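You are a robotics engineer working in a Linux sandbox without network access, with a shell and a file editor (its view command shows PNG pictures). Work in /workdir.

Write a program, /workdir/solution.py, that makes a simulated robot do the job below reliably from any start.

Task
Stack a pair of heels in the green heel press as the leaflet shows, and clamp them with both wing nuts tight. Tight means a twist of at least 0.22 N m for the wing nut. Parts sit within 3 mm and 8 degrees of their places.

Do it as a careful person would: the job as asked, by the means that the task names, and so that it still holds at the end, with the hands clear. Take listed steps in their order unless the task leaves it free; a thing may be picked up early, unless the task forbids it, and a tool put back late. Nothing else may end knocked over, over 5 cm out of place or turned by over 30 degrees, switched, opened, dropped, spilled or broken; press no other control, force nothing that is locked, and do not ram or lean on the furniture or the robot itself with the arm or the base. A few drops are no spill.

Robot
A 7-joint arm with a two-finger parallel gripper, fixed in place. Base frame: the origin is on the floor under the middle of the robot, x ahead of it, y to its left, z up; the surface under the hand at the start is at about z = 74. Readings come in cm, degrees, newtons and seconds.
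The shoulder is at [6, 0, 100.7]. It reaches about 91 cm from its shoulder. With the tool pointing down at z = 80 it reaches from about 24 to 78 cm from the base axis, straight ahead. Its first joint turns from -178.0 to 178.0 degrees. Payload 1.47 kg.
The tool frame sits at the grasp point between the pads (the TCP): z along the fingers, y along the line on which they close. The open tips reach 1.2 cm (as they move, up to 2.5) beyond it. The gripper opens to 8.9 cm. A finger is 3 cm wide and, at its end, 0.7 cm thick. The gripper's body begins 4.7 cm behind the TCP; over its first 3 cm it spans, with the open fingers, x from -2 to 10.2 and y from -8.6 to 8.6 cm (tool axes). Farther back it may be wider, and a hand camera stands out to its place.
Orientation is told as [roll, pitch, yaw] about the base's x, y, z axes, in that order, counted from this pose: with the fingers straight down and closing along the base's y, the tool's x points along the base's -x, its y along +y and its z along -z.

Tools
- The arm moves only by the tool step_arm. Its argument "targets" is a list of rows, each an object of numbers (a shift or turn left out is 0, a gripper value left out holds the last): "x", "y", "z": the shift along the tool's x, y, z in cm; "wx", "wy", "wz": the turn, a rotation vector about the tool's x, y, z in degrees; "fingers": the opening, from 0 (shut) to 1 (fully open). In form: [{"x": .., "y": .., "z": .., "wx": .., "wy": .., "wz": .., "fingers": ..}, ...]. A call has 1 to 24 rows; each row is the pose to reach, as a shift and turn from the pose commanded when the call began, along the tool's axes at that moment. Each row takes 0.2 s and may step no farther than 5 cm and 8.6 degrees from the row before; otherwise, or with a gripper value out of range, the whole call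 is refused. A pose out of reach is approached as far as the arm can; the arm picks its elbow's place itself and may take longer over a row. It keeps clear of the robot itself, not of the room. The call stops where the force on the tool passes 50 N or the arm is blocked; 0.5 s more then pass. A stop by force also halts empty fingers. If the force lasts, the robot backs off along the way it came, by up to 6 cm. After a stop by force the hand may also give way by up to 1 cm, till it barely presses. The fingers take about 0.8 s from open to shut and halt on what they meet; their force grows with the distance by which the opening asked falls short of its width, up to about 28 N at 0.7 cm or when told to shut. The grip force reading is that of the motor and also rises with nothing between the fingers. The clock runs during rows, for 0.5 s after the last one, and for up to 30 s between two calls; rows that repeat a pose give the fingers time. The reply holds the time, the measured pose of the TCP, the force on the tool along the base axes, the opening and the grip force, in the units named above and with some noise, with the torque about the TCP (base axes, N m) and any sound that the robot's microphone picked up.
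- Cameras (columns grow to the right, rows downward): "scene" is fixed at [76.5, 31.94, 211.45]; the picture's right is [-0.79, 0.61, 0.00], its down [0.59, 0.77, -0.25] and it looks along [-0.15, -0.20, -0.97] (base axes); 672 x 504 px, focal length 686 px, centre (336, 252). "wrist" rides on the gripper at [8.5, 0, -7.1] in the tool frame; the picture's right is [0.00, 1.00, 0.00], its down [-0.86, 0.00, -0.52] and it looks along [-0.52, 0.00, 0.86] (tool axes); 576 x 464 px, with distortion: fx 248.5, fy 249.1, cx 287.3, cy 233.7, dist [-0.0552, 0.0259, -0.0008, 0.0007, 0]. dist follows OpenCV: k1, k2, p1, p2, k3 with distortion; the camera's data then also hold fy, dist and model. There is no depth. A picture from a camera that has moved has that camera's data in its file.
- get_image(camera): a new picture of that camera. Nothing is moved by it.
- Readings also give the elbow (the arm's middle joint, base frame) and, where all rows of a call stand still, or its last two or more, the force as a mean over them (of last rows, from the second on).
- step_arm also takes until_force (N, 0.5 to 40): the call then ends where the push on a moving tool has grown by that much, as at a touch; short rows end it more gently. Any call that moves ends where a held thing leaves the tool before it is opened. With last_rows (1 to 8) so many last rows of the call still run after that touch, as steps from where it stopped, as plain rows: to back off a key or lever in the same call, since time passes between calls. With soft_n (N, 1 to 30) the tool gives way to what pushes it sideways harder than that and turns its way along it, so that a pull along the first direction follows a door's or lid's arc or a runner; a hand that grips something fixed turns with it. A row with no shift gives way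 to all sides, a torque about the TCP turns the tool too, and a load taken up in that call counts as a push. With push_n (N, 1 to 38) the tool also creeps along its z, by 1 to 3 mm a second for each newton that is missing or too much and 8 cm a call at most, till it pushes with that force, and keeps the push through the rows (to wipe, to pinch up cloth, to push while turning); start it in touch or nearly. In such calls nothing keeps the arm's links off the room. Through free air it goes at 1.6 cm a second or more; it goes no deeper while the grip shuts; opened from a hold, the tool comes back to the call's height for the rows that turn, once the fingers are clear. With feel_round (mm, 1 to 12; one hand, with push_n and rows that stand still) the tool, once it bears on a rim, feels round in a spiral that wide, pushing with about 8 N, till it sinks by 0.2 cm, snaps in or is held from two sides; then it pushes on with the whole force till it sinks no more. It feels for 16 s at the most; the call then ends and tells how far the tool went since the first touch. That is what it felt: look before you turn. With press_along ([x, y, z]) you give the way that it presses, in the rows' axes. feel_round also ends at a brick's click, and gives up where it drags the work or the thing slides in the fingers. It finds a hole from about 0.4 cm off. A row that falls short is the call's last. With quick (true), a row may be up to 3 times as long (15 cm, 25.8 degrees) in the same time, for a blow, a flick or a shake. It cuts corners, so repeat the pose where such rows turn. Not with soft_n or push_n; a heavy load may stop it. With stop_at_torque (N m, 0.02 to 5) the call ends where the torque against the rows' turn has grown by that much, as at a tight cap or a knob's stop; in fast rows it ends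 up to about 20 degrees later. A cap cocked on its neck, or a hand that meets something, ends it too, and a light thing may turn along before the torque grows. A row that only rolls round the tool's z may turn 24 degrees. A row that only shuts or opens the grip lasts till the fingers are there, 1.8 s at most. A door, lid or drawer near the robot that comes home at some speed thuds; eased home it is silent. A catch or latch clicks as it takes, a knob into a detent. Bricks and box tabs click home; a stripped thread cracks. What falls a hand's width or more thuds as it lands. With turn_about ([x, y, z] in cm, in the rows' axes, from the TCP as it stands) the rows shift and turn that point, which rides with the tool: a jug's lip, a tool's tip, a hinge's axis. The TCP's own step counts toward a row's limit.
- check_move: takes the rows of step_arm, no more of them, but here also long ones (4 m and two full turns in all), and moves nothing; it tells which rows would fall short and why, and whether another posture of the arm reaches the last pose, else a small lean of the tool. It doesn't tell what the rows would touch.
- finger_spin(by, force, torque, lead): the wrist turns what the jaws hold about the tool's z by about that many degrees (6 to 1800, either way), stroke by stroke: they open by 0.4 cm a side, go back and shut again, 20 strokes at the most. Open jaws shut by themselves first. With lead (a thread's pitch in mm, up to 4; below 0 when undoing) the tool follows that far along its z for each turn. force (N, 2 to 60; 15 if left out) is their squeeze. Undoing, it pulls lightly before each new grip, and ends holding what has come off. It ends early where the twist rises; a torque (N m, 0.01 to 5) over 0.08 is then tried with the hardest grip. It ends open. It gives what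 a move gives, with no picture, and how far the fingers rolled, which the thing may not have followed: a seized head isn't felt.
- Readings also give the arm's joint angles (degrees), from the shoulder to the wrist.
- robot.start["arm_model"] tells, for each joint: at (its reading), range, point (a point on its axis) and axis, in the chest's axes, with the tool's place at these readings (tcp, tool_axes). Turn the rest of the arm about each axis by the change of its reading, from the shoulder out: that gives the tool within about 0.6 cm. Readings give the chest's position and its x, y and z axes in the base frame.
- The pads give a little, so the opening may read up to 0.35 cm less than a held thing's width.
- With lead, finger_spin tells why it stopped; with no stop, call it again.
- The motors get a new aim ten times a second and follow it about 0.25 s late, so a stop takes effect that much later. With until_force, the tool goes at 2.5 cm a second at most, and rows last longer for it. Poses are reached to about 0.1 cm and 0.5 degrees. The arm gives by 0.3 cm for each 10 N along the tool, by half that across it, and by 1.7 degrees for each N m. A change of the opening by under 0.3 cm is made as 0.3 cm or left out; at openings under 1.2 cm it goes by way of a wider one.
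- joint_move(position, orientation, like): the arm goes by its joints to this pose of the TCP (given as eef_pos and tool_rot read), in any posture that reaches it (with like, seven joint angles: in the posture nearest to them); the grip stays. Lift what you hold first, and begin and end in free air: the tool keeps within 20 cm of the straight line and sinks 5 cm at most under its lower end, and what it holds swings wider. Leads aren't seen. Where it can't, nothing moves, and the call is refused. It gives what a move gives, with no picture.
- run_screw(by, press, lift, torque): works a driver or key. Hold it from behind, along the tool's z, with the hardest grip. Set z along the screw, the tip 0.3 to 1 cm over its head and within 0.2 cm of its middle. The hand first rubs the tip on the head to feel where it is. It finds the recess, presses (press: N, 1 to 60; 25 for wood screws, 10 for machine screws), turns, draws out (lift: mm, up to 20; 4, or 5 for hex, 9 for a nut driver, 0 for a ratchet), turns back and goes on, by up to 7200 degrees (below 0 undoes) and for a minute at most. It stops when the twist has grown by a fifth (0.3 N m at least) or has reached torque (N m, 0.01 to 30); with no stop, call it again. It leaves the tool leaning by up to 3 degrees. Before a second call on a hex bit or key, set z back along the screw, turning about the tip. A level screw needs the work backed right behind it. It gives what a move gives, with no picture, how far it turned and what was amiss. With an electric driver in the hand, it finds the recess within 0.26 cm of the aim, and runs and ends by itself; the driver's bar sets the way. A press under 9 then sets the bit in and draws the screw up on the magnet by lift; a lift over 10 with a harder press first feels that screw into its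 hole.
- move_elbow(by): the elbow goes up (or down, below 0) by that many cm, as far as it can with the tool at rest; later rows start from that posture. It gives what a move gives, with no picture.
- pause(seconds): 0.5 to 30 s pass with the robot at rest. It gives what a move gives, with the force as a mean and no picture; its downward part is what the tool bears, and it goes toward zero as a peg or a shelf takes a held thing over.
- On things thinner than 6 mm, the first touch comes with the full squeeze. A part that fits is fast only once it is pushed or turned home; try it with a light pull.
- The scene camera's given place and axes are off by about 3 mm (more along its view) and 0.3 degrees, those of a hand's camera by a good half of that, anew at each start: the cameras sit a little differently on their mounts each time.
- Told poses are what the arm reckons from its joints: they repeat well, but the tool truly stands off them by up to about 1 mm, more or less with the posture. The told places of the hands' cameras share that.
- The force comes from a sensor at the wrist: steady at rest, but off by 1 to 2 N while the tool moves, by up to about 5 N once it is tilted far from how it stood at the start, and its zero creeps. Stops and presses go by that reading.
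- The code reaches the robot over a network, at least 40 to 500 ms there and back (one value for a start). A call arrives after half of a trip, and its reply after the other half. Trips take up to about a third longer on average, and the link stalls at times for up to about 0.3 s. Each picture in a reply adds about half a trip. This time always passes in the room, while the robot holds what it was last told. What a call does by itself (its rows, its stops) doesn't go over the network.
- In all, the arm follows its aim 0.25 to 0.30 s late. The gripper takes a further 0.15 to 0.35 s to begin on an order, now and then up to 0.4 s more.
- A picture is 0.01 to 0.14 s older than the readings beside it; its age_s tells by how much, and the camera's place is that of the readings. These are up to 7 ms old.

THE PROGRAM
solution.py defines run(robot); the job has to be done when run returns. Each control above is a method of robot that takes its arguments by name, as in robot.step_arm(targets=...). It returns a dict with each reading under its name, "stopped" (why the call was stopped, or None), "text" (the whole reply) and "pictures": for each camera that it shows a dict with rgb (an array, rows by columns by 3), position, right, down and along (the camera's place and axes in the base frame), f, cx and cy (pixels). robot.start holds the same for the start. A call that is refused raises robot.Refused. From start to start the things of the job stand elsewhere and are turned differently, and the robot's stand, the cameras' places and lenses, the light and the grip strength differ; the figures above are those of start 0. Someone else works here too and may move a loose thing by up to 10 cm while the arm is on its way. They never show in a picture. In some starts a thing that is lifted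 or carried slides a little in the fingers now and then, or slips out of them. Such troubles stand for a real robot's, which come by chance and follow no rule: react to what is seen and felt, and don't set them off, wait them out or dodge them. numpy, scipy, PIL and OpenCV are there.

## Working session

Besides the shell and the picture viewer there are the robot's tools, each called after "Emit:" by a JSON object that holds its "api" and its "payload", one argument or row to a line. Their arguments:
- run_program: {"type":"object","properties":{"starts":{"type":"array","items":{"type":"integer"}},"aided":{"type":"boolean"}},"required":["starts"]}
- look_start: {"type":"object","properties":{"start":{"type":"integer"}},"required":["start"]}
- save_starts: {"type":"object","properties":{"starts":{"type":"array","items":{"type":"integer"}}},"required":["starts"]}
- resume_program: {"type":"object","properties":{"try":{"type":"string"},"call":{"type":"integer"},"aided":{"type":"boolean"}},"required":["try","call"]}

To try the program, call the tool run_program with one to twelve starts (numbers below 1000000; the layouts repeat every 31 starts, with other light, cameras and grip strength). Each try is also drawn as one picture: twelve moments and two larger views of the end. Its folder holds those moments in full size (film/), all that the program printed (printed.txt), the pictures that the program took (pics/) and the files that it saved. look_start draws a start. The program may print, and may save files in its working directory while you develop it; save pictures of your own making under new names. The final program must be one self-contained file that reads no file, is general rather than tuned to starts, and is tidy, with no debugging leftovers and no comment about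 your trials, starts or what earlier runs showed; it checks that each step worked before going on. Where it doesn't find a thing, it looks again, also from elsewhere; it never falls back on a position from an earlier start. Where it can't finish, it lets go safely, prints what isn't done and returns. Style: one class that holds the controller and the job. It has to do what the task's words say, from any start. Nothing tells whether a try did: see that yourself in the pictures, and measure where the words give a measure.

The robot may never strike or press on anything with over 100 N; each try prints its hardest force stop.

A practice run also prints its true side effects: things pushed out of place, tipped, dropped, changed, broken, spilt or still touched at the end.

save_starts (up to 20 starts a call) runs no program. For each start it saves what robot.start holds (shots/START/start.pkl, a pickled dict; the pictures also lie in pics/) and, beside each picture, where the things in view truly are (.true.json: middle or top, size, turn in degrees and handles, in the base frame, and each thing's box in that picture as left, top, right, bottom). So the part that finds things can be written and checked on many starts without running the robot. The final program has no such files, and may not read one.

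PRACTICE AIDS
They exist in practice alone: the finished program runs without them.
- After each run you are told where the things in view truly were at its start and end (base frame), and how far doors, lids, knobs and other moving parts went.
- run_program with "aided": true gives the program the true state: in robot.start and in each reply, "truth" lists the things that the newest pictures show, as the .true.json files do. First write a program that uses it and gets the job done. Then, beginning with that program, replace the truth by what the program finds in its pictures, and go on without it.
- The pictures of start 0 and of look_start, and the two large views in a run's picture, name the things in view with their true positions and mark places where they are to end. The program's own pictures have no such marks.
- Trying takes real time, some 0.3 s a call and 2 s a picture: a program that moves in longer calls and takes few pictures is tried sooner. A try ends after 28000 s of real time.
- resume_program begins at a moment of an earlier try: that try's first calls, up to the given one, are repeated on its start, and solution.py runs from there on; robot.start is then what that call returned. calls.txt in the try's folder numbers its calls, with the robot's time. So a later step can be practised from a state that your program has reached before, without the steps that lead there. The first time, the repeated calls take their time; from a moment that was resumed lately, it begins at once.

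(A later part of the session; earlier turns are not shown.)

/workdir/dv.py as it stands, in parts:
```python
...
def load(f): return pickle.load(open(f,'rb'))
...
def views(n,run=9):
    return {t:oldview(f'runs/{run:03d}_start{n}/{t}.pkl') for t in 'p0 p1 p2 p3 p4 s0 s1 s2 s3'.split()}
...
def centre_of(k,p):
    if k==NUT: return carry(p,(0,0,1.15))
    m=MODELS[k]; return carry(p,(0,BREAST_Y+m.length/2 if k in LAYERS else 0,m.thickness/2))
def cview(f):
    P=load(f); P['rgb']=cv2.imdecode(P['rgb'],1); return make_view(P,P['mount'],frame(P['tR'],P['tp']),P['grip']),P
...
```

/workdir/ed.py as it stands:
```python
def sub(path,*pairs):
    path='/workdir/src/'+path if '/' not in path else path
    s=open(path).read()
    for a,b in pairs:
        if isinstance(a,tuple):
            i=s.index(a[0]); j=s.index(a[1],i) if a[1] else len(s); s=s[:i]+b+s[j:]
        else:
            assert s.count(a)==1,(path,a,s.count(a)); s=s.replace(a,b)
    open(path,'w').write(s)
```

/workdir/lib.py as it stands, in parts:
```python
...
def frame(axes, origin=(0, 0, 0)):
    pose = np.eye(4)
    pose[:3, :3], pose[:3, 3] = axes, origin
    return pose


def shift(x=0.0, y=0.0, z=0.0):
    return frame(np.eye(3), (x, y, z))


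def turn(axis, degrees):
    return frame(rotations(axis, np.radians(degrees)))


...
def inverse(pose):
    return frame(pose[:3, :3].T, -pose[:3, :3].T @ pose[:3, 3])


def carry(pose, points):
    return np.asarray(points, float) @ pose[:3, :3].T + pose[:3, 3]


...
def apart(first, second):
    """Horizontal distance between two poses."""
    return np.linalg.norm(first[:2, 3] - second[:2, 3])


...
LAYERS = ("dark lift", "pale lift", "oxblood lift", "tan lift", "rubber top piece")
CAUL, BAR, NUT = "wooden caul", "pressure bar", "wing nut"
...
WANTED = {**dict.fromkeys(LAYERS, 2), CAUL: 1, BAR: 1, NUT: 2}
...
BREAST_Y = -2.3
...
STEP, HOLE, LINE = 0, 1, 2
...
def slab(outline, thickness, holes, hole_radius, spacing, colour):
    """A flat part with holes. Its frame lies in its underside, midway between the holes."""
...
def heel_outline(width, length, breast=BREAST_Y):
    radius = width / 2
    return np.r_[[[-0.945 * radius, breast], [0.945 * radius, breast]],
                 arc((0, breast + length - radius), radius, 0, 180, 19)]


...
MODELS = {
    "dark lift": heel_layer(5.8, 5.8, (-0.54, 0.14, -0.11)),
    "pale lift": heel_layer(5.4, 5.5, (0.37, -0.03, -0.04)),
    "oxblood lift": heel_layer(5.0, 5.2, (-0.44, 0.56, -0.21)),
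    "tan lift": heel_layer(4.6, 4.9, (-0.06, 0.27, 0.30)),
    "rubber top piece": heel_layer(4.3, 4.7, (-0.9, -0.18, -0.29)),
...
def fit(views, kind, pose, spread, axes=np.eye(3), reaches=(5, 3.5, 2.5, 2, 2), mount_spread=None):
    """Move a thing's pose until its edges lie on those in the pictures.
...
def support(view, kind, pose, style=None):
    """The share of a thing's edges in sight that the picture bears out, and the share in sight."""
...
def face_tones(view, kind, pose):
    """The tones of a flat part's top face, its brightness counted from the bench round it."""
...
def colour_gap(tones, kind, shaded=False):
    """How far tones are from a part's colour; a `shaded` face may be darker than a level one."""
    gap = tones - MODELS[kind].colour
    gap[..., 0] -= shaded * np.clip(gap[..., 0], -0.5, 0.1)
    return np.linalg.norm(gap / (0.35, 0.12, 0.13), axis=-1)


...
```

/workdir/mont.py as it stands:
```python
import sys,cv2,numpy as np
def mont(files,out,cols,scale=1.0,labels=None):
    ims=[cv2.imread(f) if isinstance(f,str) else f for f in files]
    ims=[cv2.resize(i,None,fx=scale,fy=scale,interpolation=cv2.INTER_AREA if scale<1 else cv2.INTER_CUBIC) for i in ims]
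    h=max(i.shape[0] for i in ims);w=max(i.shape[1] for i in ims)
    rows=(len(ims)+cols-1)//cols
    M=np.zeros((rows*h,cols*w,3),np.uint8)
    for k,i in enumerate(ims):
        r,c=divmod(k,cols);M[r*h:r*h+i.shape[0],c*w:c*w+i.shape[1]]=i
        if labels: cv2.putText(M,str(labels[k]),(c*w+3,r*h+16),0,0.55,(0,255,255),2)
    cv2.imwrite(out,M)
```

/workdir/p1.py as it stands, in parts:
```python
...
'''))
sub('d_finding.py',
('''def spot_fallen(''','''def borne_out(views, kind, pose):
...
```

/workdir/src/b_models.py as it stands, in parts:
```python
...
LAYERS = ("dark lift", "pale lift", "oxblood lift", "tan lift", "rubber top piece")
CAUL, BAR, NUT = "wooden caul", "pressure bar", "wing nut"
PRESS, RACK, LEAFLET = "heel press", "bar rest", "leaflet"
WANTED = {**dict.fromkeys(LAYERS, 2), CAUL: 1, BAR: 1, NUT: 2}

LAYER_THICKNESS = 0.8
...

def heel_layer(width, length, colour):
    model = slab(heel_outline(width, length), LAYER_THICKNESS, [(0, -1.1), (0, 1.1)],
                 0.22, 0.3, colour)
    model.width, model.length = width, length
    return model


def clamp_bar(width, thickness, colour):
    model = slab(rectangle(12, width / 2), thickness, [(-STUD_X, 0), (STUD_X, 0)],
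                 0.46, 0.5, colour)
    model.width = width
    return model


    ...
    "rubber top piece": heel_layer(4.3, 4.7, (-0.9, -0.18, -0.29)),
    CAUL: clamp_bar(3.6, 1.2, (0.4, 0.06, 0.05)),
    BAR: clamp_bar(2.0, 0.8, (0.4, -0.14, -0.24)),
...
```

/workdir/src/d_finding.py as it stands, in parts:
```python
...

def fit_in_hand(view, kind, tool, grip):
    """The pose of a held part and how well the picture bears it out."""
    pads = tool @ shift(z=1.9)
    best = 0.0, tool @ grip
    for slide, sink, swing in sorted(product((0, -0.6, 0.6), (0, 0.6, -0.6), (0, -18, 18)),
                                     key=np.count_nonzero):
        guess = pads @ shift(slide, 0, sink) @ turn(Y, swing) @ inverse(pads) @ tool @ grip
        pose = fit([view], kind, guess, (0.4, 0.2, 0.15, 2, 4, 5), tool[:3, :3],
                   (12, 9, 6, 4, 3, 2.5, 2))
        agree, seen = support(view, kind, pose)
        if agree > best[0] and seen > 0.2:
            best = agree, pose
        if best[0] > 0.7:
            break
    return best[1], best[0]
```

```bash
cd /workdir && ls -d runs/04* | wc -l; cat > t36.py <<'E'
import sys
from dv import *
# collect in-hand and post-placement pictures
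out=[]
for d in sorted(glob.glob('runs/04[0-9]_*')+glob.glob('runs/03[4-9]_*')):
    if not os.path.exists(d+'/log.txt'): continue
    lines=open(d+'/log.txt').read().split('\n')
    for i,l in enumerate(lines):
        if l.endswith(' picture') and i+1<len(lines):
            n=int(l.split('#')[1].split()[0]); f=f'{d}/c{n:04d}.pkl'
            if not os.path.exists(f): continue
            if lines[i+1].startswith('    grip'): out.append(('hand',f,lines[i+1]))
            elif i>3 and "'fingers'" in lines[i-2] and 'step (1,' in lines[i-2] and 'step (' in lines[i-1] and not any('set down' in x for x in lines[i-6:i]) and 'MISHAP' not in lines[i-1]+lines[i-2]+lines[i-3]: out.append(('placed',f,lines[i+1]))
pickle.dump(out,open('v/inhand.pkl','wb'))
print(sum(o[0]=='hand' for o in out),sum(o[0]=='placed' for o in out))
import collections
big=[o for o in out if o[0]=='hand' and float(o[2].split('shift ')[1].split()[0])>.35]
print(len(big))
for o in big[:60]: print(o[1][5:],o[2][9:130])
E
python3 t36.py
```

```text
19
1453 379
100
034_start106/c0052.pkl dark lift [-0.16 -0.65  2.8 ] up [ 0.03 -0.   -1.  ] x [-1.   -0.   -0.03] shift 0.63 final True agree 0.80 err [-0.16 -0
034_start106/c0084.pkl dark lift [-0.68 -0.66  2.13] up [ 0.07  0.01 -1.  ] x [-1.   -0.01 -0.07] shift 0.73 final True agree 0.82 err [-0.09  0
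034_start106/c0323.pkl tan lift [-0.75 -0.23  1.92] up [ 0.19  0.01 -0.98] x [-0.98  0.   -0.19] shift 0.38 final True agree 0.83 err [-0.07  0.
034_start106/c0378.pkl rubber top piece [-0.3   0.13  2.53] up [-0.06 -0.02 -1.  ] x [ 0.99 -0.09 -0.06] shift 0.39 final True agree 0.73 err [-
034_start106/c0491.pkl rubber top piece [-0.7   0.02  3.01] up [-0.1   0.03 -0.99] x [-0.98 -0.16  0.09] shift 0.95 final True agree 0.78 err [-
034_start106/c0605.pkl wing nut [ 0.43 -0.38  0.97] up [-0.59  0.37  0.71] x [ 0.41  0.9  -0.13] shift 0.61 final False agree 0.55 err [-0.2   0
034_start106/c0858.pkl wing nut [-0.17  0.    3.6 ] up [-0.8  -0.01 -0.6 ] x [-0.  1. -0.] shift 0.62 final True agree 0.82 err [ 0.09  0.04 -0.
034_start107/c0054.pkl dark lift [ 0.5  -0.52  2.29] up [-0.02  0.01 -1.  ] x [-1.    0.    0.02] shift 0.58 final True agree 0.75 err [-0.01 -0
034_start107/c0073.pkl dark lift [-0.87  0.65  2.41] up [ 0.13 -0.01 -0.99] x [ 0.99 -0.01  0.13] shift 0.44 final True agree 0.74 err [ 0.02 -0
034_start107/c0254.pkl oxblood lift [ 0.23 -0.23  2.46] up [-0.11 -0.02 -0.99] x [-0.99 -0.02  0.11] shift 0.53 final True agree 0.83 err [ 0.12
034_start107/c0525.pkl wing nut [-0.77  0.87  2.16] up [-0.11 -0.99 -0.05] x [-0.96  0.11 -0.25] shift 0.62 final False agree 0.56 err [ 0.35 -0
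034_start107/c0604.pkl wing nut [-0.2  -0.84  1.34] up [0.16 0.86 0.49] x [ 0.94  0.02 -0.34] shift 0.79 final False agree 0.57 err [-0.18 -0.04
034_start107/c0691.pkl wing nut [ 0.24 -1.15  1.81] up [-0.3   0.84  0.46] x [ 0.9   0.41 -0.16] shift 0.92 final False agree 0.47 err [ 0.43  0
034_start108/c0100.pkl dark lift [ 0.01 -0.57  2.15] up [ 0.09  0.01 -1.  ] x [-1.    0.01 -0.09] shift 0.51 final True agree 0.80 err [-0.01 -0
034_start108/c0102.pkl dark lift [-0.02 -0.58  2.08] up [ 0.21  0.02 -0.98] x [-0.98  0.   -0.21] shift 0.43 final True agree 0.80 err [ 0.04 -0
034_start108/c0104.pkl dark lift [ 0.   -0.6   1.79] up [ 0.59  0.02 -0.81] x [-0.81 -0.   -0.59] shift 1.48 final True agree 0.76 err [ 0.03  0
034_start108/c0203.pkl dark lift [-1.34  0.57  1.98] up [ 0.75 -0.03 -0.66] x [ 0.64 -0.21  0.74] shift 0.39 final False agree 0.63 err [ 0.08 -
034_start111/c0236.pkl oxblood lift [ 0.13 -0.37  2.35] up [-0.02 -0.01 -1.  ] x [-0.99  0.1   0.02] shift 0.55 final True agree 0.80 err [-0.12
034_start111/c0508.pkl pressure bar [-2.   -0.09  2.63] up [-0.01 -0.11 -0.99] x [-1.   -0.    0.01] shift 0.39 final True agree 0.86 err [-0.09
034_start111/c0648.pkl wing nut [ 0.55 -0.85  0.75] up [0.13 0.86 0.49] x [ 0.96  0.   -0.27] shift 1.40 final False agree 0.53 err [0.06 0.79 0
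034_start112/c0153.pkl pale lift [-1.11 -0.46  2.67] up [ 0.35  0.02 -0.93] x [-0.93  0.   -0.35] shift 0.37 final False agree 0.74 err [ 0.08 -
034_start112/c0227.pkl pale lift [-2.37 -0.29  1.63] up [ 0.63 -0.03 -0.78] x [-0.78  0.04 -0.63] shift 0.58 final False agree 0.82 err [ 0.   -
034_start112/c0326.pkl oxblood lift [-2.41  0.07  1.94] up [ 0.59  0.13 -0.8 ] x [0.27 0.9  0.34] shift 1.45 final False agree 0.61 err [ 0.07 -
034_start112/c0647.pkl wing nut [-0.84 -1.08  2.39] up [-0.06  1.    0.  ] x [ 1.    0.06 -0.04] shift 1.71 final False agree 0.53 err [ 0.32 -0
034_start112/c0672.pkl wing nut [ 0.01 -0.91  1.34] up [0.13 0.86 0.5 ] x [ 0.96  0.   -0.27] shift 0.67 final False agree 0.53 err [-0.27 -0.16
034_start112/c0768.pkl wing nut [ 0.44 -0.2   2.47] up [0.84 0.47 0.29] x [ 0.53 -0.83 -0.18] shift 0.37 final False agree 0.72 err [-0.12 -0.23
034_start112/c0834.pkl wing nut [0.34 0.06 3.38] up [-0.03  0.01 -1.  ] x [-1.   -0.01  0.03] shift 0.66 final True agree 0.89 err [ 0.03 -0.1  
034_start113/c0611.pkl wing nut [ 0.41 -0.69  2.45] up [-0.78  0.58 -0.23] x [0.32 0.69 0.65] shift 0.78 final False agree 0.54 err [0.36 0.52 0
035_start125/c0146.pkl oxblood lift [-0.09 -0.41  2.66] up [ 0.11  0.02 -0.99] x [-0.99 -0.03 -0.11] shift 0.46 final True agree 0.71 err [-0.05
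035_start125/c0280.pkl rubber top piece [-0.01  0.14  3.11] up [-0. -0. -1.] x [ 1.   -0.01 -0.  ] shift 0.62 final True agree 0.74 err [-0.03  
035_start129/c0407.pkl wing nut [-0.82 -0.07  1.58] up [ 1.   -0.04 -0.05] x [-0.04 -1.    0.  ] shift 0.37 final True agree 0.64 err [-0.11  0.
035_start129/c0484.pkl wing nut [ 0.23 -0.1   2.67] up [-0.32  0.01 -0.95] x [-0.94  0.08  0.32] shift 0.89 final True agree 0.64 err [ 0.01 -0.
035_start129/c0486.pkl wing nut [ 0.2  -0.09  2.64] up [-0.17  0.01 -0.99] x [-0.98  0.09  0.17] shift 0.48 final True agree 0.74 err [-0.11  0.
035_start129/c0507.pkl wing nut [-0.22  1.07  1.81] up [ 0.02 -1.    0.  ] x [-1.   -0.02 -0.  ] shift 0.59 final False agree 0.90 err [ 0.19 -0
035_start131/c0231.pkl rubber top piece [-0.36  0.18  2.4 ] up [-0.02 -0.01 -1.  ] x [ 1.   -0.01 -0.02] shift 0.43 final True agree 0.76 err [ 
035_start133/c0454.pkl wing nut [1.94 0.08 0.59] up [-0.87 -0.01  0.5 ] x [-0.01  1.    0.01] shift 0.81 final False agree 0.71 err [0.07 0.19 0
035_start133/c0477.pkl wing nut [1.88 0.09 0.59] up [-0.87 -0.01  0.5 ] x [-0.01  1.    0.01] shift 0.76 final False agree 0.69 err [0.05 0.24 0
035_start133/c0500.pkl wing nut [1.93 0.06 0.58] up [-0.87 -0.01  0.5 ] x [-0.    1.    0.01] shift 0.80 final False agree 0.71 err [0.06 0.18 0
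035_start133/c0523.pkl wing nut [1.87 0.08 0.62] up [-0.87 -0.02  0.5 ] x [-0.01  1.    0.01] shift 0.74 final False agree 0.70 err [0.03 0.28 0
035_start134/c0437.pkl wing nut [-0.63 -0.03  1.95] up [ 0.98  0.16 -0.16] x [ 0.16 -0.99  0.02] shift 0.49 final True agree 0.50 err [ 0.07 -0.
035_start136/c0318.pkl pressure bar [-4.11  0.06  2.89] up [-0.03  0.   -1.  ] x [ 1.    0.   -0.03] shift 0.75 final True agree 0.74 err [-0.03
035_start136/c0411.pkl wing nut [-1.13  0.63  2.06] up [ 0. -1.  0.] x [-0.87 -0.   -0.49] shift 0.55 final False agree 0.94 err [-0.09  0.05  0
035_start139/c0051.pkl dark lift [-0.18 -0.51  2.43] up [-0.04  0.   -1.  ] x [-1.    0.01  0.04] shift 0.39 final True agree 0.76 err [ 0.12 -0
035_start139/c0255.pkl rubber top piece [-0.86 -0.02  2.93] up [ 0.27 -0.02 -0.96] x [ 0.96 -0.03  0.27] shift 0.69 final True agree 0.70 err [ 
035_start139/c0303.pkl pressure bar [-1.96  0.09  2.92] up [-0.04  0.   -1.  ] x [-1.   -0.    0.04] shift 0.76 final True agree 0.87 err [ 0.02
035_start139/c0333.pkl pressure bar [-2.65  0.06  2.71] up [-0.03  0.   -1.  ] x [ 1.    0.01 -0.03] shift 0.82 final True agree 0.73 err [ 0.04
035_start139/c0336.pkl pressure bar [-2.75  0.08  2.77] up [ 0.  0. -1.] x [1. 0. 0.] shift 0.41 final True agree 0.88 err [ 0.01 -0.11  0.19] y
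035_start139/c0358.pkl wing nut [0.3  1.12 1.33] up [ 0.01 -1.    0.01] x [-0.99 -0.01  0.11] shift 0.80 final False agree 0.72 err [-0.1  -0.34
035_start139/c0471.pkl wing nut [ 0.41 -0.12  2.26] up [-0.07  0.03 -1.  ] x [-0.99  0.12  0.07] shift 0.77 final True agree 0.74 err [-0.44  0.
035_start139/c0520.pkl wing nut [-1.25  0.63  2.06] up [-0.01 -1.    0.  ] x [-0.71  0.01 -0.71] shift 0.58 final False agree 0.81 err [-0.02 -0
036_start140/c0304.pkl rubber top piece [-0.79  0.    2.66] up [ 0.2   0.02 -0.98] x [-0.98 -0.02 -0.2 ] shift 0.41 final True agree 0.71 err [-
036_start140/c0451.pkl wing nut [ 0.48 -0.01  2.2 ] up [-0.06 -0.02 -1.  ] x [-1.    0.01  0.06] shift 0.81 final True agree 0.62 err [-0.5   0.
036_start140/c0453.pkl wing nut [ 0.02 -0.03  2.66] up [-0.03 -0.   -1.  ] x [-1.    0.01  0.03] shift 0.67 final True agree 0.72 err [-0.14  0.
036_start145/c0062.pkl dark lift [-0.13  0.68  2.53] up [ 0.18 -0.02 -0.98] x [ 0.98 -0.01  0.18] shift 0.61 final True agree 0.78 err [ 0.07  0
036_start145/c0392.pkl wing nut [-0.29 -0.01  1.52] up [ 0.99 -0.01 -0.15] x [-0.01 -1.   -0.01] shift 0.63 final True agree 0.71 err [ 0.27 -0.
036_start148/c0317.pkl rubber top piece [-0.29  0.    2.54] up [ 0.01 -0.   -1.  ] x [ 1.   -0.02  0.01] shift 0.36 final True agree 0.74 err [-
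036_start148/c0388.pkl wing nut [-0.09  0.04  1.52] up [ 0.93  0.01 -0.38] x [ 0.01 -1.    0.  ] shift 1.09 final True agree 0.61 err [-0.5   0.
036_start148/c0407.pkl wing nut [-0.7  -0.04  1.21] up [ 1.   -0.01  0.03] x [-0.01 -1.   -0.  ] shift 0.58 final True agree 0.69 err [0.29 0.16
036_start148/c0545.pkl wing nut [-0.11 -0.02  3.65] up [-0.81 -0.02 -0.59] x [-0.03  1.   -0.01] shift 0.63 final True agree 0.70 err [ 0.17  0.
036_start148/c0592.pkl wing nut [ 0.37 -0.05  2.36] up [-0.03 -0.01 -1.  ] x [ 1.    0.   -0.03] shift 0.66 final True agree 0.75 err [0.21 0.18
```

```bash
cd /workdir && cat > t37.py <<'E'
import sys
from dv import *
from multiprocessing import Pool
cv2.setNumThreads(1)
def cands(view,kind,tool,grip):
    pads=tool@shift(z=1.9); out=[]
    tries=[((0,0,0),(3,2.5,2,2))]+[(t,(12,9,6,4,3,2.5,2)) for t in sorted(product((0,-0.6,0.6),(0,0.6,-0.6),(0,-18,18)),key=np.count_nonzero)]
    for (slide,sink,swing),reaches in tries:
        guess=pads@shift(slide,0,sink)@turn(Y,swing)@inverse(pads)@tool@grip
        pose=fit([view],kind,guess,(0.4,0.2,0.15,2,4,5),tool[:3,:3],reaches)
        p2=fit([view],kind,pose,(0.4,0.2,0.4,2,4,5),tool[:3,:3],(3,2.5,2,2))
        out.append([(p,support(view,kind,p),support(view,kind,p,HOLE)) for p in (pose,p2)])
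    return out
def one(o):
    try: v,P=cview(o[1])
    except Exception as e: return None
    if not P['held']: return None
    tool=frame(P['tR'],P['tp']); k,g=P['held'][:2]
    T=[t for t in (P.get('truth') or []) if t['name']==k]
    t=min(T,key=lambda t:np.linalg.norm(centre_of(k,tool@g)-t['centre'])) if T else None
    if 'final False' in o[2]: return None
    return dict(f=o[1],kind=k,tool=tool,grip=g,t=t,c=cands(v,k,tool,g))
if __name__=='__main__':
    O=[o for o in load('v/inhand.pkl') if o[0]=='hand']
    with Pool(2) as p: R=[r for r in p.map(one,O,8) if r]
    pickle.dump(R,open('v/inhand_c.pkl','wb')); print(len(R),sum(r['t'] is not None for r in R))
E
OMP_NUM_THREADS=1 OPENBLAS_NUM_THREADS=1 timeout 570 python3 t37.py
```

```text
1338 914
```

```bash
cd /workdir && cat > t38.py <<'E'
from dv import *
R=load('v/inhand_c.pkl')
def moved(r,p): s=MODELS[r['kind']].skin; return np.linalg.norm(carry(p,s)-carry(r['tool']@r['grip'],s),axis=1).max()
def old(r):
    best=0,r['tool']@r['grip']
    for c in r['c'][1:]:
        p,(a,s),_=c[0]
        if a>best[0] and s>.2: best=a,p
        if best[0]>.7: break
    return best[1]
def new(which=0,wh=.5,pen=.05,exit=.72,narrow=True,least=1):
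    def f(r):
        best=-1,r['tool']@r['grip']
        for i,c in enumerate(r['c'][0 if narrow else 1:]):
            p,(a,s),(h,hs)=c[which]
            sc=(a*(1-wh)+wh*h if hs>.3 else a)-pen*moved(r,p)
            if sc>best[0] and s>.2: best=sc,p
            if best[0]>exit and i+1>=least: break
        return best[1]
    return f
def ev(name,f):
    s=name.ljust(34)
    for grp in (LAYERS[:4],LAYERS[4:],(CAUL,BAR),(NUT,)):
        E=np.array([centre_of(r['kind'],f(r))-r['t']['centre'] for r in R if r['t'] and r['kind'] in grp and (r['kind']!=NUT or r['grip'][2,2]<-.95)])
        e=np.linalg.norm(E[:,:2],axis=1); z=abs(E[:,2])
        s+=' | n%d xy %.3f >.25:%d z>.3:%d'%(len(E),np.median(e),(e>.25).sum(),(z>.3).sum())
    print(s)
if __name__=='__main__':
  ev('old',old)
  for which in (0,1):
    for wh,pen,ex,nar,least in ((0,0,.7,True,1),(.5,0,.72,False,1),(.5,.05,.72,True,1),(.5,.05,.72,True,2),(.5,.1,.72,True,2),(.5,.05,.8,True,2),(.5,.05,2,True,2),(.3,.05,.75,True,2),(.5,.15,2,True,2)):
        ev(str((which,wh,pen,ex,nar,least)),new(which,wh,pen,ex,nar,least))
E
python3 t38.py
```

```text
old                                | n481 xy 0.125 >.25:13 z>.3:0 | n116 xy 0.200 >.25:37 z>.3:6 | n141 xy 0.117 >.25:0 z>.3:1 | n120 xy 0.123 >.25:11 z>.3:10
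(0, 0, 0, 0.7, True, 1)            | n481 xy 0.127 >.25:15 z>.3:0 | n116 xy 0.198 >.25:37 z>.3:5 | n141 xy 0.110 >.25:0 z>.3:1 | n120 xy 0.118 >.25:9 z>.3:8
(0, 0.5, 0, 0.72, False, 1)        | n481 xy 0.125 >.25:13 z>.3:3 | n116 xy 0.206 >.25:40 z>.3:6 | n141 xy 0.119 >.25:3 z>.3:11 | n120 xy 0.124 >.25:16 z>.3:13
(0, 0.5, 0.05, 0.72, True, 1)      | n481 xy 0.128 >.25:15 z>.3:0 | n116 xy 0.195 >.25:39 z>.3:4 | n141 xy 0.115 >.25:0 z>.3:0 | n120 xy 0.121 >.25:14 z>.3:12
(0, 0.5, 0.05, 0.72, True, 2)      | n481 xy 0.127 >.25:15 z>.3:0 | n116 xy 0.197 >.25:39 z>.3:4 | n141 xy 0.115 >.25:0 z>.3:0 | n120 xy 0.118 >.25:14 z>.3:12
(0, 0.5, 0.1, 0.72, True, 2)       | n481 xy 0.126 >.25:15 z>.3:0 | n116 xy 0.199 >.25:39 z>.3:4 | n141 xy 0.116 >.25:0 z>.3:0 | n120 xy 0.119 >.25:12 z>.3:11
(0, 0.5, 0.05, 0.8, True, 2)       | n481 xy 0.124 >.25:16 z>.3:0 | n116 xy 0.223 >.25:51 z>.3:10 | n141 xy 0.116 >.25:1 z>.3:0 | n120 xy 0.123 >.25:17 z>.3:14
(0, 0.5, 0.05, 2, True, 2)         | n481 xy 0.124 >.25:16 z>.3:0 | n116 xy 0.250 >.25:58 z>.3:9 | n141 xy 0.120 >.25:2 z>.3:0 | n120 xy 0.129 >.25:17 z>.3:14
(0, 0.3, 0.05, 0.75, True, 2)      | n481 xy 0.124 >.25:15 z>.3:0 | n116 xy 0.201 >.25:39 z>.3:5 | n141 xy 0.116 >.25:0 z>.3:0 | n120 xy 0.121 >.25:14 z>.3:12
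(0, 0.5, 0.15, 2, True, 2)         | n481 xy 0.124 >.25:17 z>.3:0 | n116 xy 0.221 >.25:49 z>.3:5 | n141 xy 0.120 >.25:1 z>.3:0 | n120 xy 0.117 >.25:9 z>.3:8
(1, 0, 0, 0.7, True, 1)            | n481 xy 0.123 >.25:18 z>.3:0 | n116 xy 0.259 >.25:64 z>.3:1 | n141 xy 0.112 >.25:1 z>.3:2 | n120 xy 0.141 >.25:13 z>.3:5
(1, 0.5, 0, 0.72, False, 1)        | n481 xy 0.122 >.25:16 z>.3:1 | n116 xy 0.253 >.25:61 z>.3:1 | n141 xy 0.120 >.25:5 z>.3:14 | n120 xy 0.151 >.25:15 z>.3:9
(1, 0.5, 0.05, 0.72, True, 1)      | n481 xy 0.122 >.25:18 z>.3:0 | n116 xy 0.260 >.25:64 z>.3:1 | n141 xy 0.120 >.25:1 z>.3:2 | n120 xy 0.149 >.25:13 z>.3:7
(1, 0.5, 0.05, 0.72, True, 2)      | n481 xy 0.122 >.25:17 z>.3:0 | n116 xy 0.260 >.25:64 z>.3:1 | n141 xy 0.120 >.25:1 z>.3:2 | n120 xy 0.150 >.25:14 z>.3:8
(1, 0.5, 0.1, 0.72, True, 2)       | n481 xy 0.122 >.25:17 z>.3:0 | n116 xy 0.259 >.25:62 z>.3:0 | n141 xy 0.120 >.25:1 z>.3:2 | n120 xy 0.150 >.25:16 z>.3:10
(1, 0.5, 0.05, 0.8, True, 2)       | n481 xy 0.122 >.25:19 z>.3:0 | n116 xy 0.266 >.25:64 z>.3:3 | n141 xy 0.121 >.25:2 z>.3:2 | n120 xy 0.163 >.25:22 z>.3:17
(1, 0.5, 0.05, 2, True, 2)         | n481 xy 0.123 >.25:18 z>.3:0 | n116 xy 0.283 >.25:70 z>.3:5 | n141 xy 0.121 >.25:2 z>.3:2 | n120 xy 0.163 >.25:22 z>.3:17
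(1, 0.3, 0.05, 0.75, True, 2)      | n481 xy 0.120 >.25:17 z>.3:0 | n116 xy 0.259 >.25:62 z>.3:0 | n141 xy 0.119 >.25:1 z>.3:1 | n120 xy 0.151 >.25:16 z>.3:12
(1, 0.5, 0.15, 2, True, 2)         | n481 xy 0.124 >.25:19 z>.3:0 | n116 xy 0.257 >.25:61 z>.3:0 | n141 xy 0.120 >.25:0 z>.3:2 | n120 xy 0.144 >.25:13 z>.3:9
```

```bash
cd /workdir && cat > t39.py <<'E'
from t38 import *
for k in LAYERS+(NUT,):
    rs=[r for r in R if r['t'] and r['kind']==k and (k!=NUT or r['grip'][2,2]<-.95)]
    print(k,{kk:v for kk,v in rs[0]['t'].items() if kk in('size',)})
    for nm,f in (('old',old),('new0',new(0,.5,.1,.72,True,2)),('new1',new(1,.5,.1,.72,True,2))):
        Et=np.array([r['tool'][:3,:3].T@(centre_of(k,f(r))-r['t']['centre']) for r in rs])
        Ep=np.array([f(r)[:3,:3].T@(centre_of(k,f(r))-r['t']['centre']) for r in rs])
        print('  ',nm,'tool',Et.mean(0),Et.std(0),'part',Ep.mean(0),Ep.std(0))
E
python3 t39.py
```

```text
dark lift {'size': [5.8, 5.8, 0.8]}
   old tool [-0.08  0.01  0.  ] [0.09 0.09 0.07] part [ 0.03  0.   -0.01] [0.12 0.09 0.07]
   new0 tool [-0.09  0.01  0.01] [0.09 0.09 0.07] part [ 0.03  0.   -0.01] [0.12 0.09 0.07]
   new1 tool [-0.08  0.01 -0.  ] [0.09 0.09 0.07] part [0.03 0.   0.  ] [0.12 0.09 0.07]
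pale lift {'size': [5.4, 5.5, 0.8]}
   old tool [-0.06 -0.   -0.03] [0.08 0.09 0.06] part [ 0.02 -0.    0.03] [0.1  0.09 0.06]
   new0 tool [-0.06 -0.   -0.03] [0.08 0.09 0.06] part [ 0.02 -0.    0.03] [0.1  0.09 0.06]
   new1 tool [-0.05 -0.   -0.04] [0.08 0.09 0.06] part [ 0.01 -0.    0.04] [0.09 0.09 0.06]
oxblood lift {'size': [5.0, 5.2, 0.8]}
   old tool [-0.06  0.01 -0.02] [0.1  0.09 0.09] part [ 0.01 -0.01  0.02] [0.11 0.09 0.09]
   new0 tool [-0.06  0.01 -0.01] [0.1  0.09 0.08] part [ 0.01 -0.01  0.01] [0.12 0.09 0.08]
   new1 tool [-0.06  0.01 -0.01] [0.1  0.09 0.08] part [ 0.01 -0.01  0.01] [0.11 0.09 0.08]
tan lift {'size': [4.6, 4.9, 0.8]}
   old tool [-0.06  0.01 -0.03] [0.09 0.09 0.07] part [0.01 0.   0.03] [0.11 0.09 0.07]
   new0 tool [-0.06  0.01 -0.03] [0.09 0.09 0.07] part [0.02 0.   0.03] [0.11 0.09 0.07]
   new1 tool [-0.05  0.01 -0.05] [0.09 0.09 0.07] part [ 0.01 -0.    0.05] [0.1  0.09 0.07]
rubber top piece {'size': [4.3, 4.7, 0.8]}
   old tool [-0.17  0.01  0.09] [0.13 0.09 0.11] part [ 0.   -0.01 -0.09] [0.21 0.09 0.11]
   new0 tool [-0.18  0.01  0.1 ] [0.11 0.09 0.09] part [ 0.01 -0.01 -0.1 ] [0.22 0.09 0.09]
   new1 tool [-0.23  0.01  0.15] [0.09 0.09 0.08] part [ 0.03 -0.   -0.15] [0.25 0.09 0.08]
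wing nut {'size': [4.4, 1.7, 2.3]}
   old tool [ 0.06 -0.   -0.14] [0.13 0.08 0.17] part [ 0.   -0.    0.14] [0.15 0.08 0.16]
   new0 tool [ 0.06 -0.   -0.14] [0.13 0.08 0.16] part [ 0.   -0.    0.14] [0.14 0.08 0.16]
   new1 tool [ 0.11 -0.   -0.2 ] [0.11 0.08 0.15] part [-0.02  0.    0.19] [0.17 0.08 0.15]
```

```bash
cd /workdir && cat > t40.py <<'E'
from t38 import *
k=LAYERS[4]
rs=[r for r in R if r['t'] and r['kind']==k][::2]
V=[cview(r['f']) for r in rs]
print(np.unique([P['grip'] for v,P in V],return_counts=True))
for sy,sx,sh in ((1,1,1),(.98,1,.98),(.96,1,.96),(.96,1,1),(.96,1.02,.96),(.96,1.04,.96),(.98,1.01,.98)):
    c=BREAST_Y+4.7/2
    m=slab((heel_outline(4.3,4.7)-(0,c))*(sx,sy)+(0,c),.8,[(0,-1.1*sh),(0,1.1*sh)],.22,.3,MODELS[k].colour); MODELS['sq']=m
    E=[];S=[]
    for r,(v,P) in zip(rs,V):
        p=fit([v],'sq',new(0,.5,.1,.72,True,2)(r),(0.4,0.2,0.4,2,4,5),r['tool'][:3,:3],(4,3,2.5,2,2,2,2))
        E.append(r['tool'][:3,:3].T@(centre_of(k,p)-r['t']['centre'])); S.append((support(v,'sq',p,STEP)[0],support(v,'sq',p,HOLE)[0]))
    print(sy,sx,sh,np.mean(E,0),np.std(E,0),np.round(np.mean(S,0),3).tolist())
E
python3 t40.py
```

```text
(array([4.51, 4.52, 4.53, 4.54, 4.55, 4.56, 4.67, 4.71, 4.79, 4.82]), array([11, 19, 11,  1,  3,  7,  3,  1,  1,  1]))
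1 1 1 [-0.23  0.    0.15] [0.09 0.1  0.08] [0.845, 0.803]
0.98 1 0.98 [-0.16  0.    0.08] [0.09 0.09 0.08] [0.866, 0.825]
0.96 1 0.96 [-0.11  0.01  0.02] [0.09 0.09 0.08] [0.876, 0.807]
0.96 1 1 [-0.16  0.01  0.07] [0.1  0.09 0.08] [0.87, 0.807]
0.96 1.02 0.96 [-0.16  0.01  0.07] [0.09 0.09 0.08] [0.871, 0.744]
0.96 1.04 0.96 [-0.2   0.01  0.11] [0.11 0.09 0.09] [0.849, 0.694]
0.98 1.01 0.98 [-0.19  0.    0.11] [0.09 0.09 0.08] [0.873, 0.809]
```

```bash
cd /workdir && cat > t41.py <<'E'
from dv import *
O=[o for o in load('v/inhand.pkl') if o[0]=='placed']
rows=[]
for o in O:
    v,P=cview(o[1])
    if not P['stacked'] or P['held']: continue
    k,seat=P['stacked'][-1]
    tool=frame(P['tR'],P['tp'])
    if k==NUT or apart(tool,seat)>9 or not 7.5<tool[2,3]-seat[2,3]<11: continue
    p=fit([v],k,seat,(0.1,0.1,0.3,0,0,2))
    q=fit([v],k,seat,(0.15,0.15,0.1,0,0,2),reaches=(3,2.5,2,2))
    rows.append((k,o[1],support(v,k,p)[0],np.linalg.norm(p[:3,3]-seat[:3,3]),p[2,3]-seat[2,3],support(v,k,q)[0],np.linalg.norm(q[:3,3]-seat[:3,3]),support(v,k,q)[1],colour_gap(face_tones(v,k,p),k)))
pickle.dump(rows,open('v/placed.pkl','wb'))
for k in WANTED:
    r=[x for x in rows if x[0]==k]
    if not r: continue
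    A=np.array([x[2:] for x in r]); print(k,len(r)); print(np.percentile(A,[0,3,50,97,100],axis=0))
    for x in sorted(r,key=lambda x:x[5])[:3]: print('   ',x[1][5:],np.array(x[2:]))
E
python3 t41.py
```

```text
dark lift 63
[[ 0.57  0.01 -0.13  0.59  0.01  1.    0.04]
 [ 0.63  0.02 -0.11  0.63  0.01  1.    0.07]
 [ 0.78  0.07 -0.02  0.77  0.06  1.    0.44]
 [ 0.82  0.15  0.11  0.82  0.11  1.    0.9 ]
 [ 0.84  0.17  0.15  0.84  0.11  1.    1.35]]
    036_start153/c0081.pkl [0.57 0.15 0.12 0.59 0.08 1.   0.14]
    036_start148/c0043.pkl [0.63 0.09 0.02 0.62 0.09 1.   0.79]
    035_start136/c0043.pkl [0.64 0.06 0.03 0.64 0.05 1.   0.56]
pale lift 64
[[ 0.82  0.02 -0.11  0.82  0.02  1.    0.09]
 [ 0.83  0.03 -0.09  0.82  0.03  1.    0.1 ]
 [ 0.88  0.06 -0.03  0.88  0.06  1.    0.3 ]
 [ 0.91  0.11  0.06  0.9   0.1   1.    0.92]
 [ 0.91  0.12  0.11  0.91  0.1   1.    1.05]]
    049_start201/c0124.pkl [ 0.83  0.08 -0.05  0.82  0.07  1.    0.2 ]
    036_start148/c0089.pkl [ 0.84  0.09 -0.05  0.82  0.09  1.    0.22]
    049_start200/c0126.pkl [0.82 0.08 0.04 0.82 0.07 1.   0.42]
oxblood lift 62
[[ 0.64  0.03 -0.15  0.63  0.02  1.    0.11]
 [ 0.67  0.04 -0.13  0.68  0.03  1.    0.14]
 [ 0.79  0.08 -0.04  0.79  0.07  1.    0.51]
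 [ 0.86  0.14  0.04  0.86  0.1   1.    1.05]
 [ 0.86  0.17  0.1   0.87  0.12  1.    1.16]]
    049_start200/c0168.pkl [0.64 0.09 0.04 0.63 0.08 1.   0.92]
    035_start133/c0165.pkl [0.66 0.09 0.03 0.68 0.1  1.   0.61]
    035_start139/c0157.pkl [0.68 0.07 0.03 0.68 0.07 1.   0.49]
tan lift 64
[[ 0.75  0.02 -0.11  0.74  0.01  1.    0.42]
 [ 0.77  0.03 -0.09  0.77  0.02  1.    0.51]
 [ 0.87  0.07 -0.04  0.86  0.06  1.    0.76]
 [ 0.92  0.12  0.06  0.91  0.1   1.    1.15]
 [ 0.93  0.12  0.07  0.92  0.1   1.    1.57]]
    034_start113/c0224.pkl [ 0.75  0.04 -0.02  0.74  0.04  1.    1.13]
    036_start149/c0244.pkl [0.77 0.09 0.06 0.77 0.07 1.   0.81]
    049_start206/c0176.pkl [ 0.78  0.08 -0.04  0.78  0.08  1.    1.07]
rubber top piece 61
[[ 0.47  0.03 -0.18  0.48  0.03  1.    0.12]
 [ 0.58  0.03 -0.16  0.57  0.03  1.    0.16]
 [ 0.73  0.09 -0.08  0.72  0.07  1.    0.43]
 [ 0.83  0.18  0.04  0.81  0.13  1.    0.85]
 [ 0.86  0.22  0.06  0.85  0.19  1.    1.04]]
    049_start205/c0263.pkl [ 0.47  0.22 -0.16  0.48  0.19  1.    0.57]
    036_start140/c0312.pkl [ 0.57  0.12 -0.12  0.55  0.04  1.    0.71]
    034_start111/c0377.pkl [ 0.59  0.09 -0.09  0.58  0.06  1.    0.76]
wooden caul 31
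[[ 0.64  0.02 -0.1   0.61  0.01  0.95  0.19]
 [ 0.66  0.02 -0.08  0.68  0.02  1.    0.19]
 [ 0.82  0.06 -0.02  0.82  0.05  1.    0.33]
 [ 0.86  0.16  0.05  0.86  0.11  1.    0.45]
 [ 0.87  0.16  0.16  0.87  0.11  1.    0.51]]
    049_start205/c0507.pkl [ 0.64  0.08 -0.08  0.61  0.01  1.    0.34]
    036_start140/c0373.pkl [0.67 0.16 0.16 0.68 0.08 1.   0.24]
    035_start133/c0290.pkl [ 0.79  0.16 -0.05  0.74  0.06  1.    0.37]
pressure bar 31
[[ 0.73  0.03 -0.09  0.73  0.03  0.77  0.16]
 [ 0.73  0.03 -0.09  0.73  0.03  0.87  0.16]
 [ 0.79  0.08 -0.03  0.78  0.06  1.    0.5 ]
 [ 0.85  0.14  0.08  0.85  0.11  1.    0.84]
 [ 0.88  0.16  0.16  0.88  0.11  1.    0.86]]
    036_start140/c0415.pkl [0.73 0.16 0.16 0.73 0.04 0.88 0.2 ]
    036_start151/c0419.pkl [ 0.74  0.05 -0.05  0.73  0.03  1.    0.77]
    049_start206/c0310.pkl [ 0.74  0.1  -0.08  0.74  0.08  1.    0.67]
```

```bash
cd /workdir && cp -r src src_bak049 && python3 - <<'E'
from ed import sub
sub('b_models.py',
('''CAUL, BAR, NUT = "wooden caul", "pressure bar", "wing nut"
''','''CAUL, BAR, NUT = "wooden caul", "pressure bar", "wing nut"
AS_HELD = {"rubber top piece": "squeezed top piece"}
'''),
('''def heel_layer(width, length, colour):
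    model = slab(heel_outline(width, length), LAYER_THICKNESS, [(0, -1.1), (0, 1.1)],
                 0.22, 0.3, colour)
''','''def heel_layer(width, length, colour, squeeze=1.0):
    model = slab(heel_outline(width, length) * (1, squeeze), LAYER_THICKNESS,
                 [(0, -1.1 * squeeze), (0, 1.1 * squeeze)], 0.22, 0.3, colour)
'''),
('''    CAUL: clamp_bar(3.6''','''    "squeezed top piece": heel_layer(4.3, 4.7, (-0.9, -0.18, -0.29), 0.96),
    CAUL: clamp_bar(3.6'''))
sub('d_finding.py',
(('def fit_in_hand(',None),'''def displacement(kind, first, second):
    """How far any point of a part is from its place in another pose."""
    skin = MODELS[kind].skin
    return np.linalg.norm(carry(first, skin) - carry(second, skin), axis=1).max()


def fit_in_hand(view, kind, tool, grip):
    """The pose of a held part and how well the picture bears it out; a slide counts against it."""
    kind, pads, known = AS_HELD.get(kind, kind), tool @ shift(z=1.9), tool @ grip
    slides = sorted(product((0, -0.6, 0.6), (0, 0.6, -0.6), (0, -18, 18)), key=np.count_nonzero)
    tries = [(known, (3, 2.5, 2, 2))]
    tries += [(pads @ shift(x, 0, z) @ turn(Y, swing) @ inverse(pads) @ known,
               (12, 9, 6, 4, 3, 2.5, 2)) for x, z, swing in slides]
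    best = 0.0, known, 0.0
    for index, (guess, reaches) in enumerate(tries):
        pose = fit([view], kind, guess, (0.4, 0.2, 0.15, 2, 4, 5), tool[:3, :3], reaches)
        agree, seen = support(view, kind, pose)
        score = agree - 0.1 * displacement(kind, pose, known)
        if score > best[0] and seen > 0.2:
            best = score, pose, agree
        if best[0] > 0.7 and index:
            break
    return best[1:]


def seat_support(views, part):
    """How well the least telling of some pictures bears out that a part lies on its seat."""
    if colour_gap(face_tones(views[0], part.kind, part.pose), part.kind) > 4:
        return 0.0
    pose = fit(views, part.kind, part.pose, (0.15, 0.15, 0.1, 0, 0, 2), reaches=(3, 2.5, 2, 2))
    return min(support(view, part.kind, pose)[0] for view in views)
'''))
E
./mk.sh dbg/trace.py; cat > t42.py <<'E'
from t38 import *
from multiprocessing import Pool
cv2.setNumThreads(1)
def one(r):
    v,P=cview(r['f']); return fit_in_hand(v,r['kind'],r['tool'],r['grip'])
if __name__=='__main__':
    with Pool(2) as p: N=p.map(one,R,8)
    for r,n in zip(R,N): r['n']=n
    ev('old',old); ev('now',lambda r:r['n'][0])
    for r in R:
        if '049_' in r['f']:
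            d=displacement(r['kind'],r['n'][0],old(r))
            if d>.3: print(r['f'][5:],r['kind'],r['grip'][:3,3],(inverse(r['tool'])@old(r))[:3,3],(inverse(r['tool'])@r['n'][0])[:3,3],'%.2f'%r['n'][1])
E
OMP_NUM_THREADS=1 OPENBLAS_NUM_THREADS=1 timeout 570 python3 t42.py | head -40
```

```text
old                                | n481 xy 0.125 >.25:13 z>.3:0 | n116 xy 0.200 >.25:37 z>.3:6 | n141 xy 0.117 >.25:0 z>.3:1 | n120 xy 0.123 >.25:11 z>.3:10
now                                | n481 xy 0.126 >.25:15 z>.3:0 | n116 xy 0.148 >.25:12 z>.3:1 | n141 xy 0.117 >.25:0 z>.3:1 | n120 xy 0.116 >.25:10 z>.3:9
049_start204/c0072.pkl dark lift [ 0.   -0.6   2.27] [ 0.22 -0.48  1.81] [ 0.07 -0.5   2.22] 0.80
049_start205/c0256.pkl rubber top piece [-0.12  0.02  2.51] [-0.62  0.02  3.01] [-0.11  0.02  2.48] 0.79
049_start205/c0258.pkl rubber top piece [-0.62  0.02  3.01] [-0.54 -0.02  2.98] [ 0.01 -0.01  2.43] 0.78
049_start207/c0190.pkl oxblood lift [-0.12  0.26  2.39] [0.21 0.38 2.45] [0.4  0.37 2.33] 0.76
049_start207/c0468.pkl wing nut [0.   0.   2.87] [0.31 0.08 2.99] [0.01 0.07 3.37] 0.78
049_start208/c0261.pkl rubber top piece [ 0.   -0.05  2.45] [-0.23 -0.08  2.45] [-0.08 -0.05  2.43] 0.75
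```

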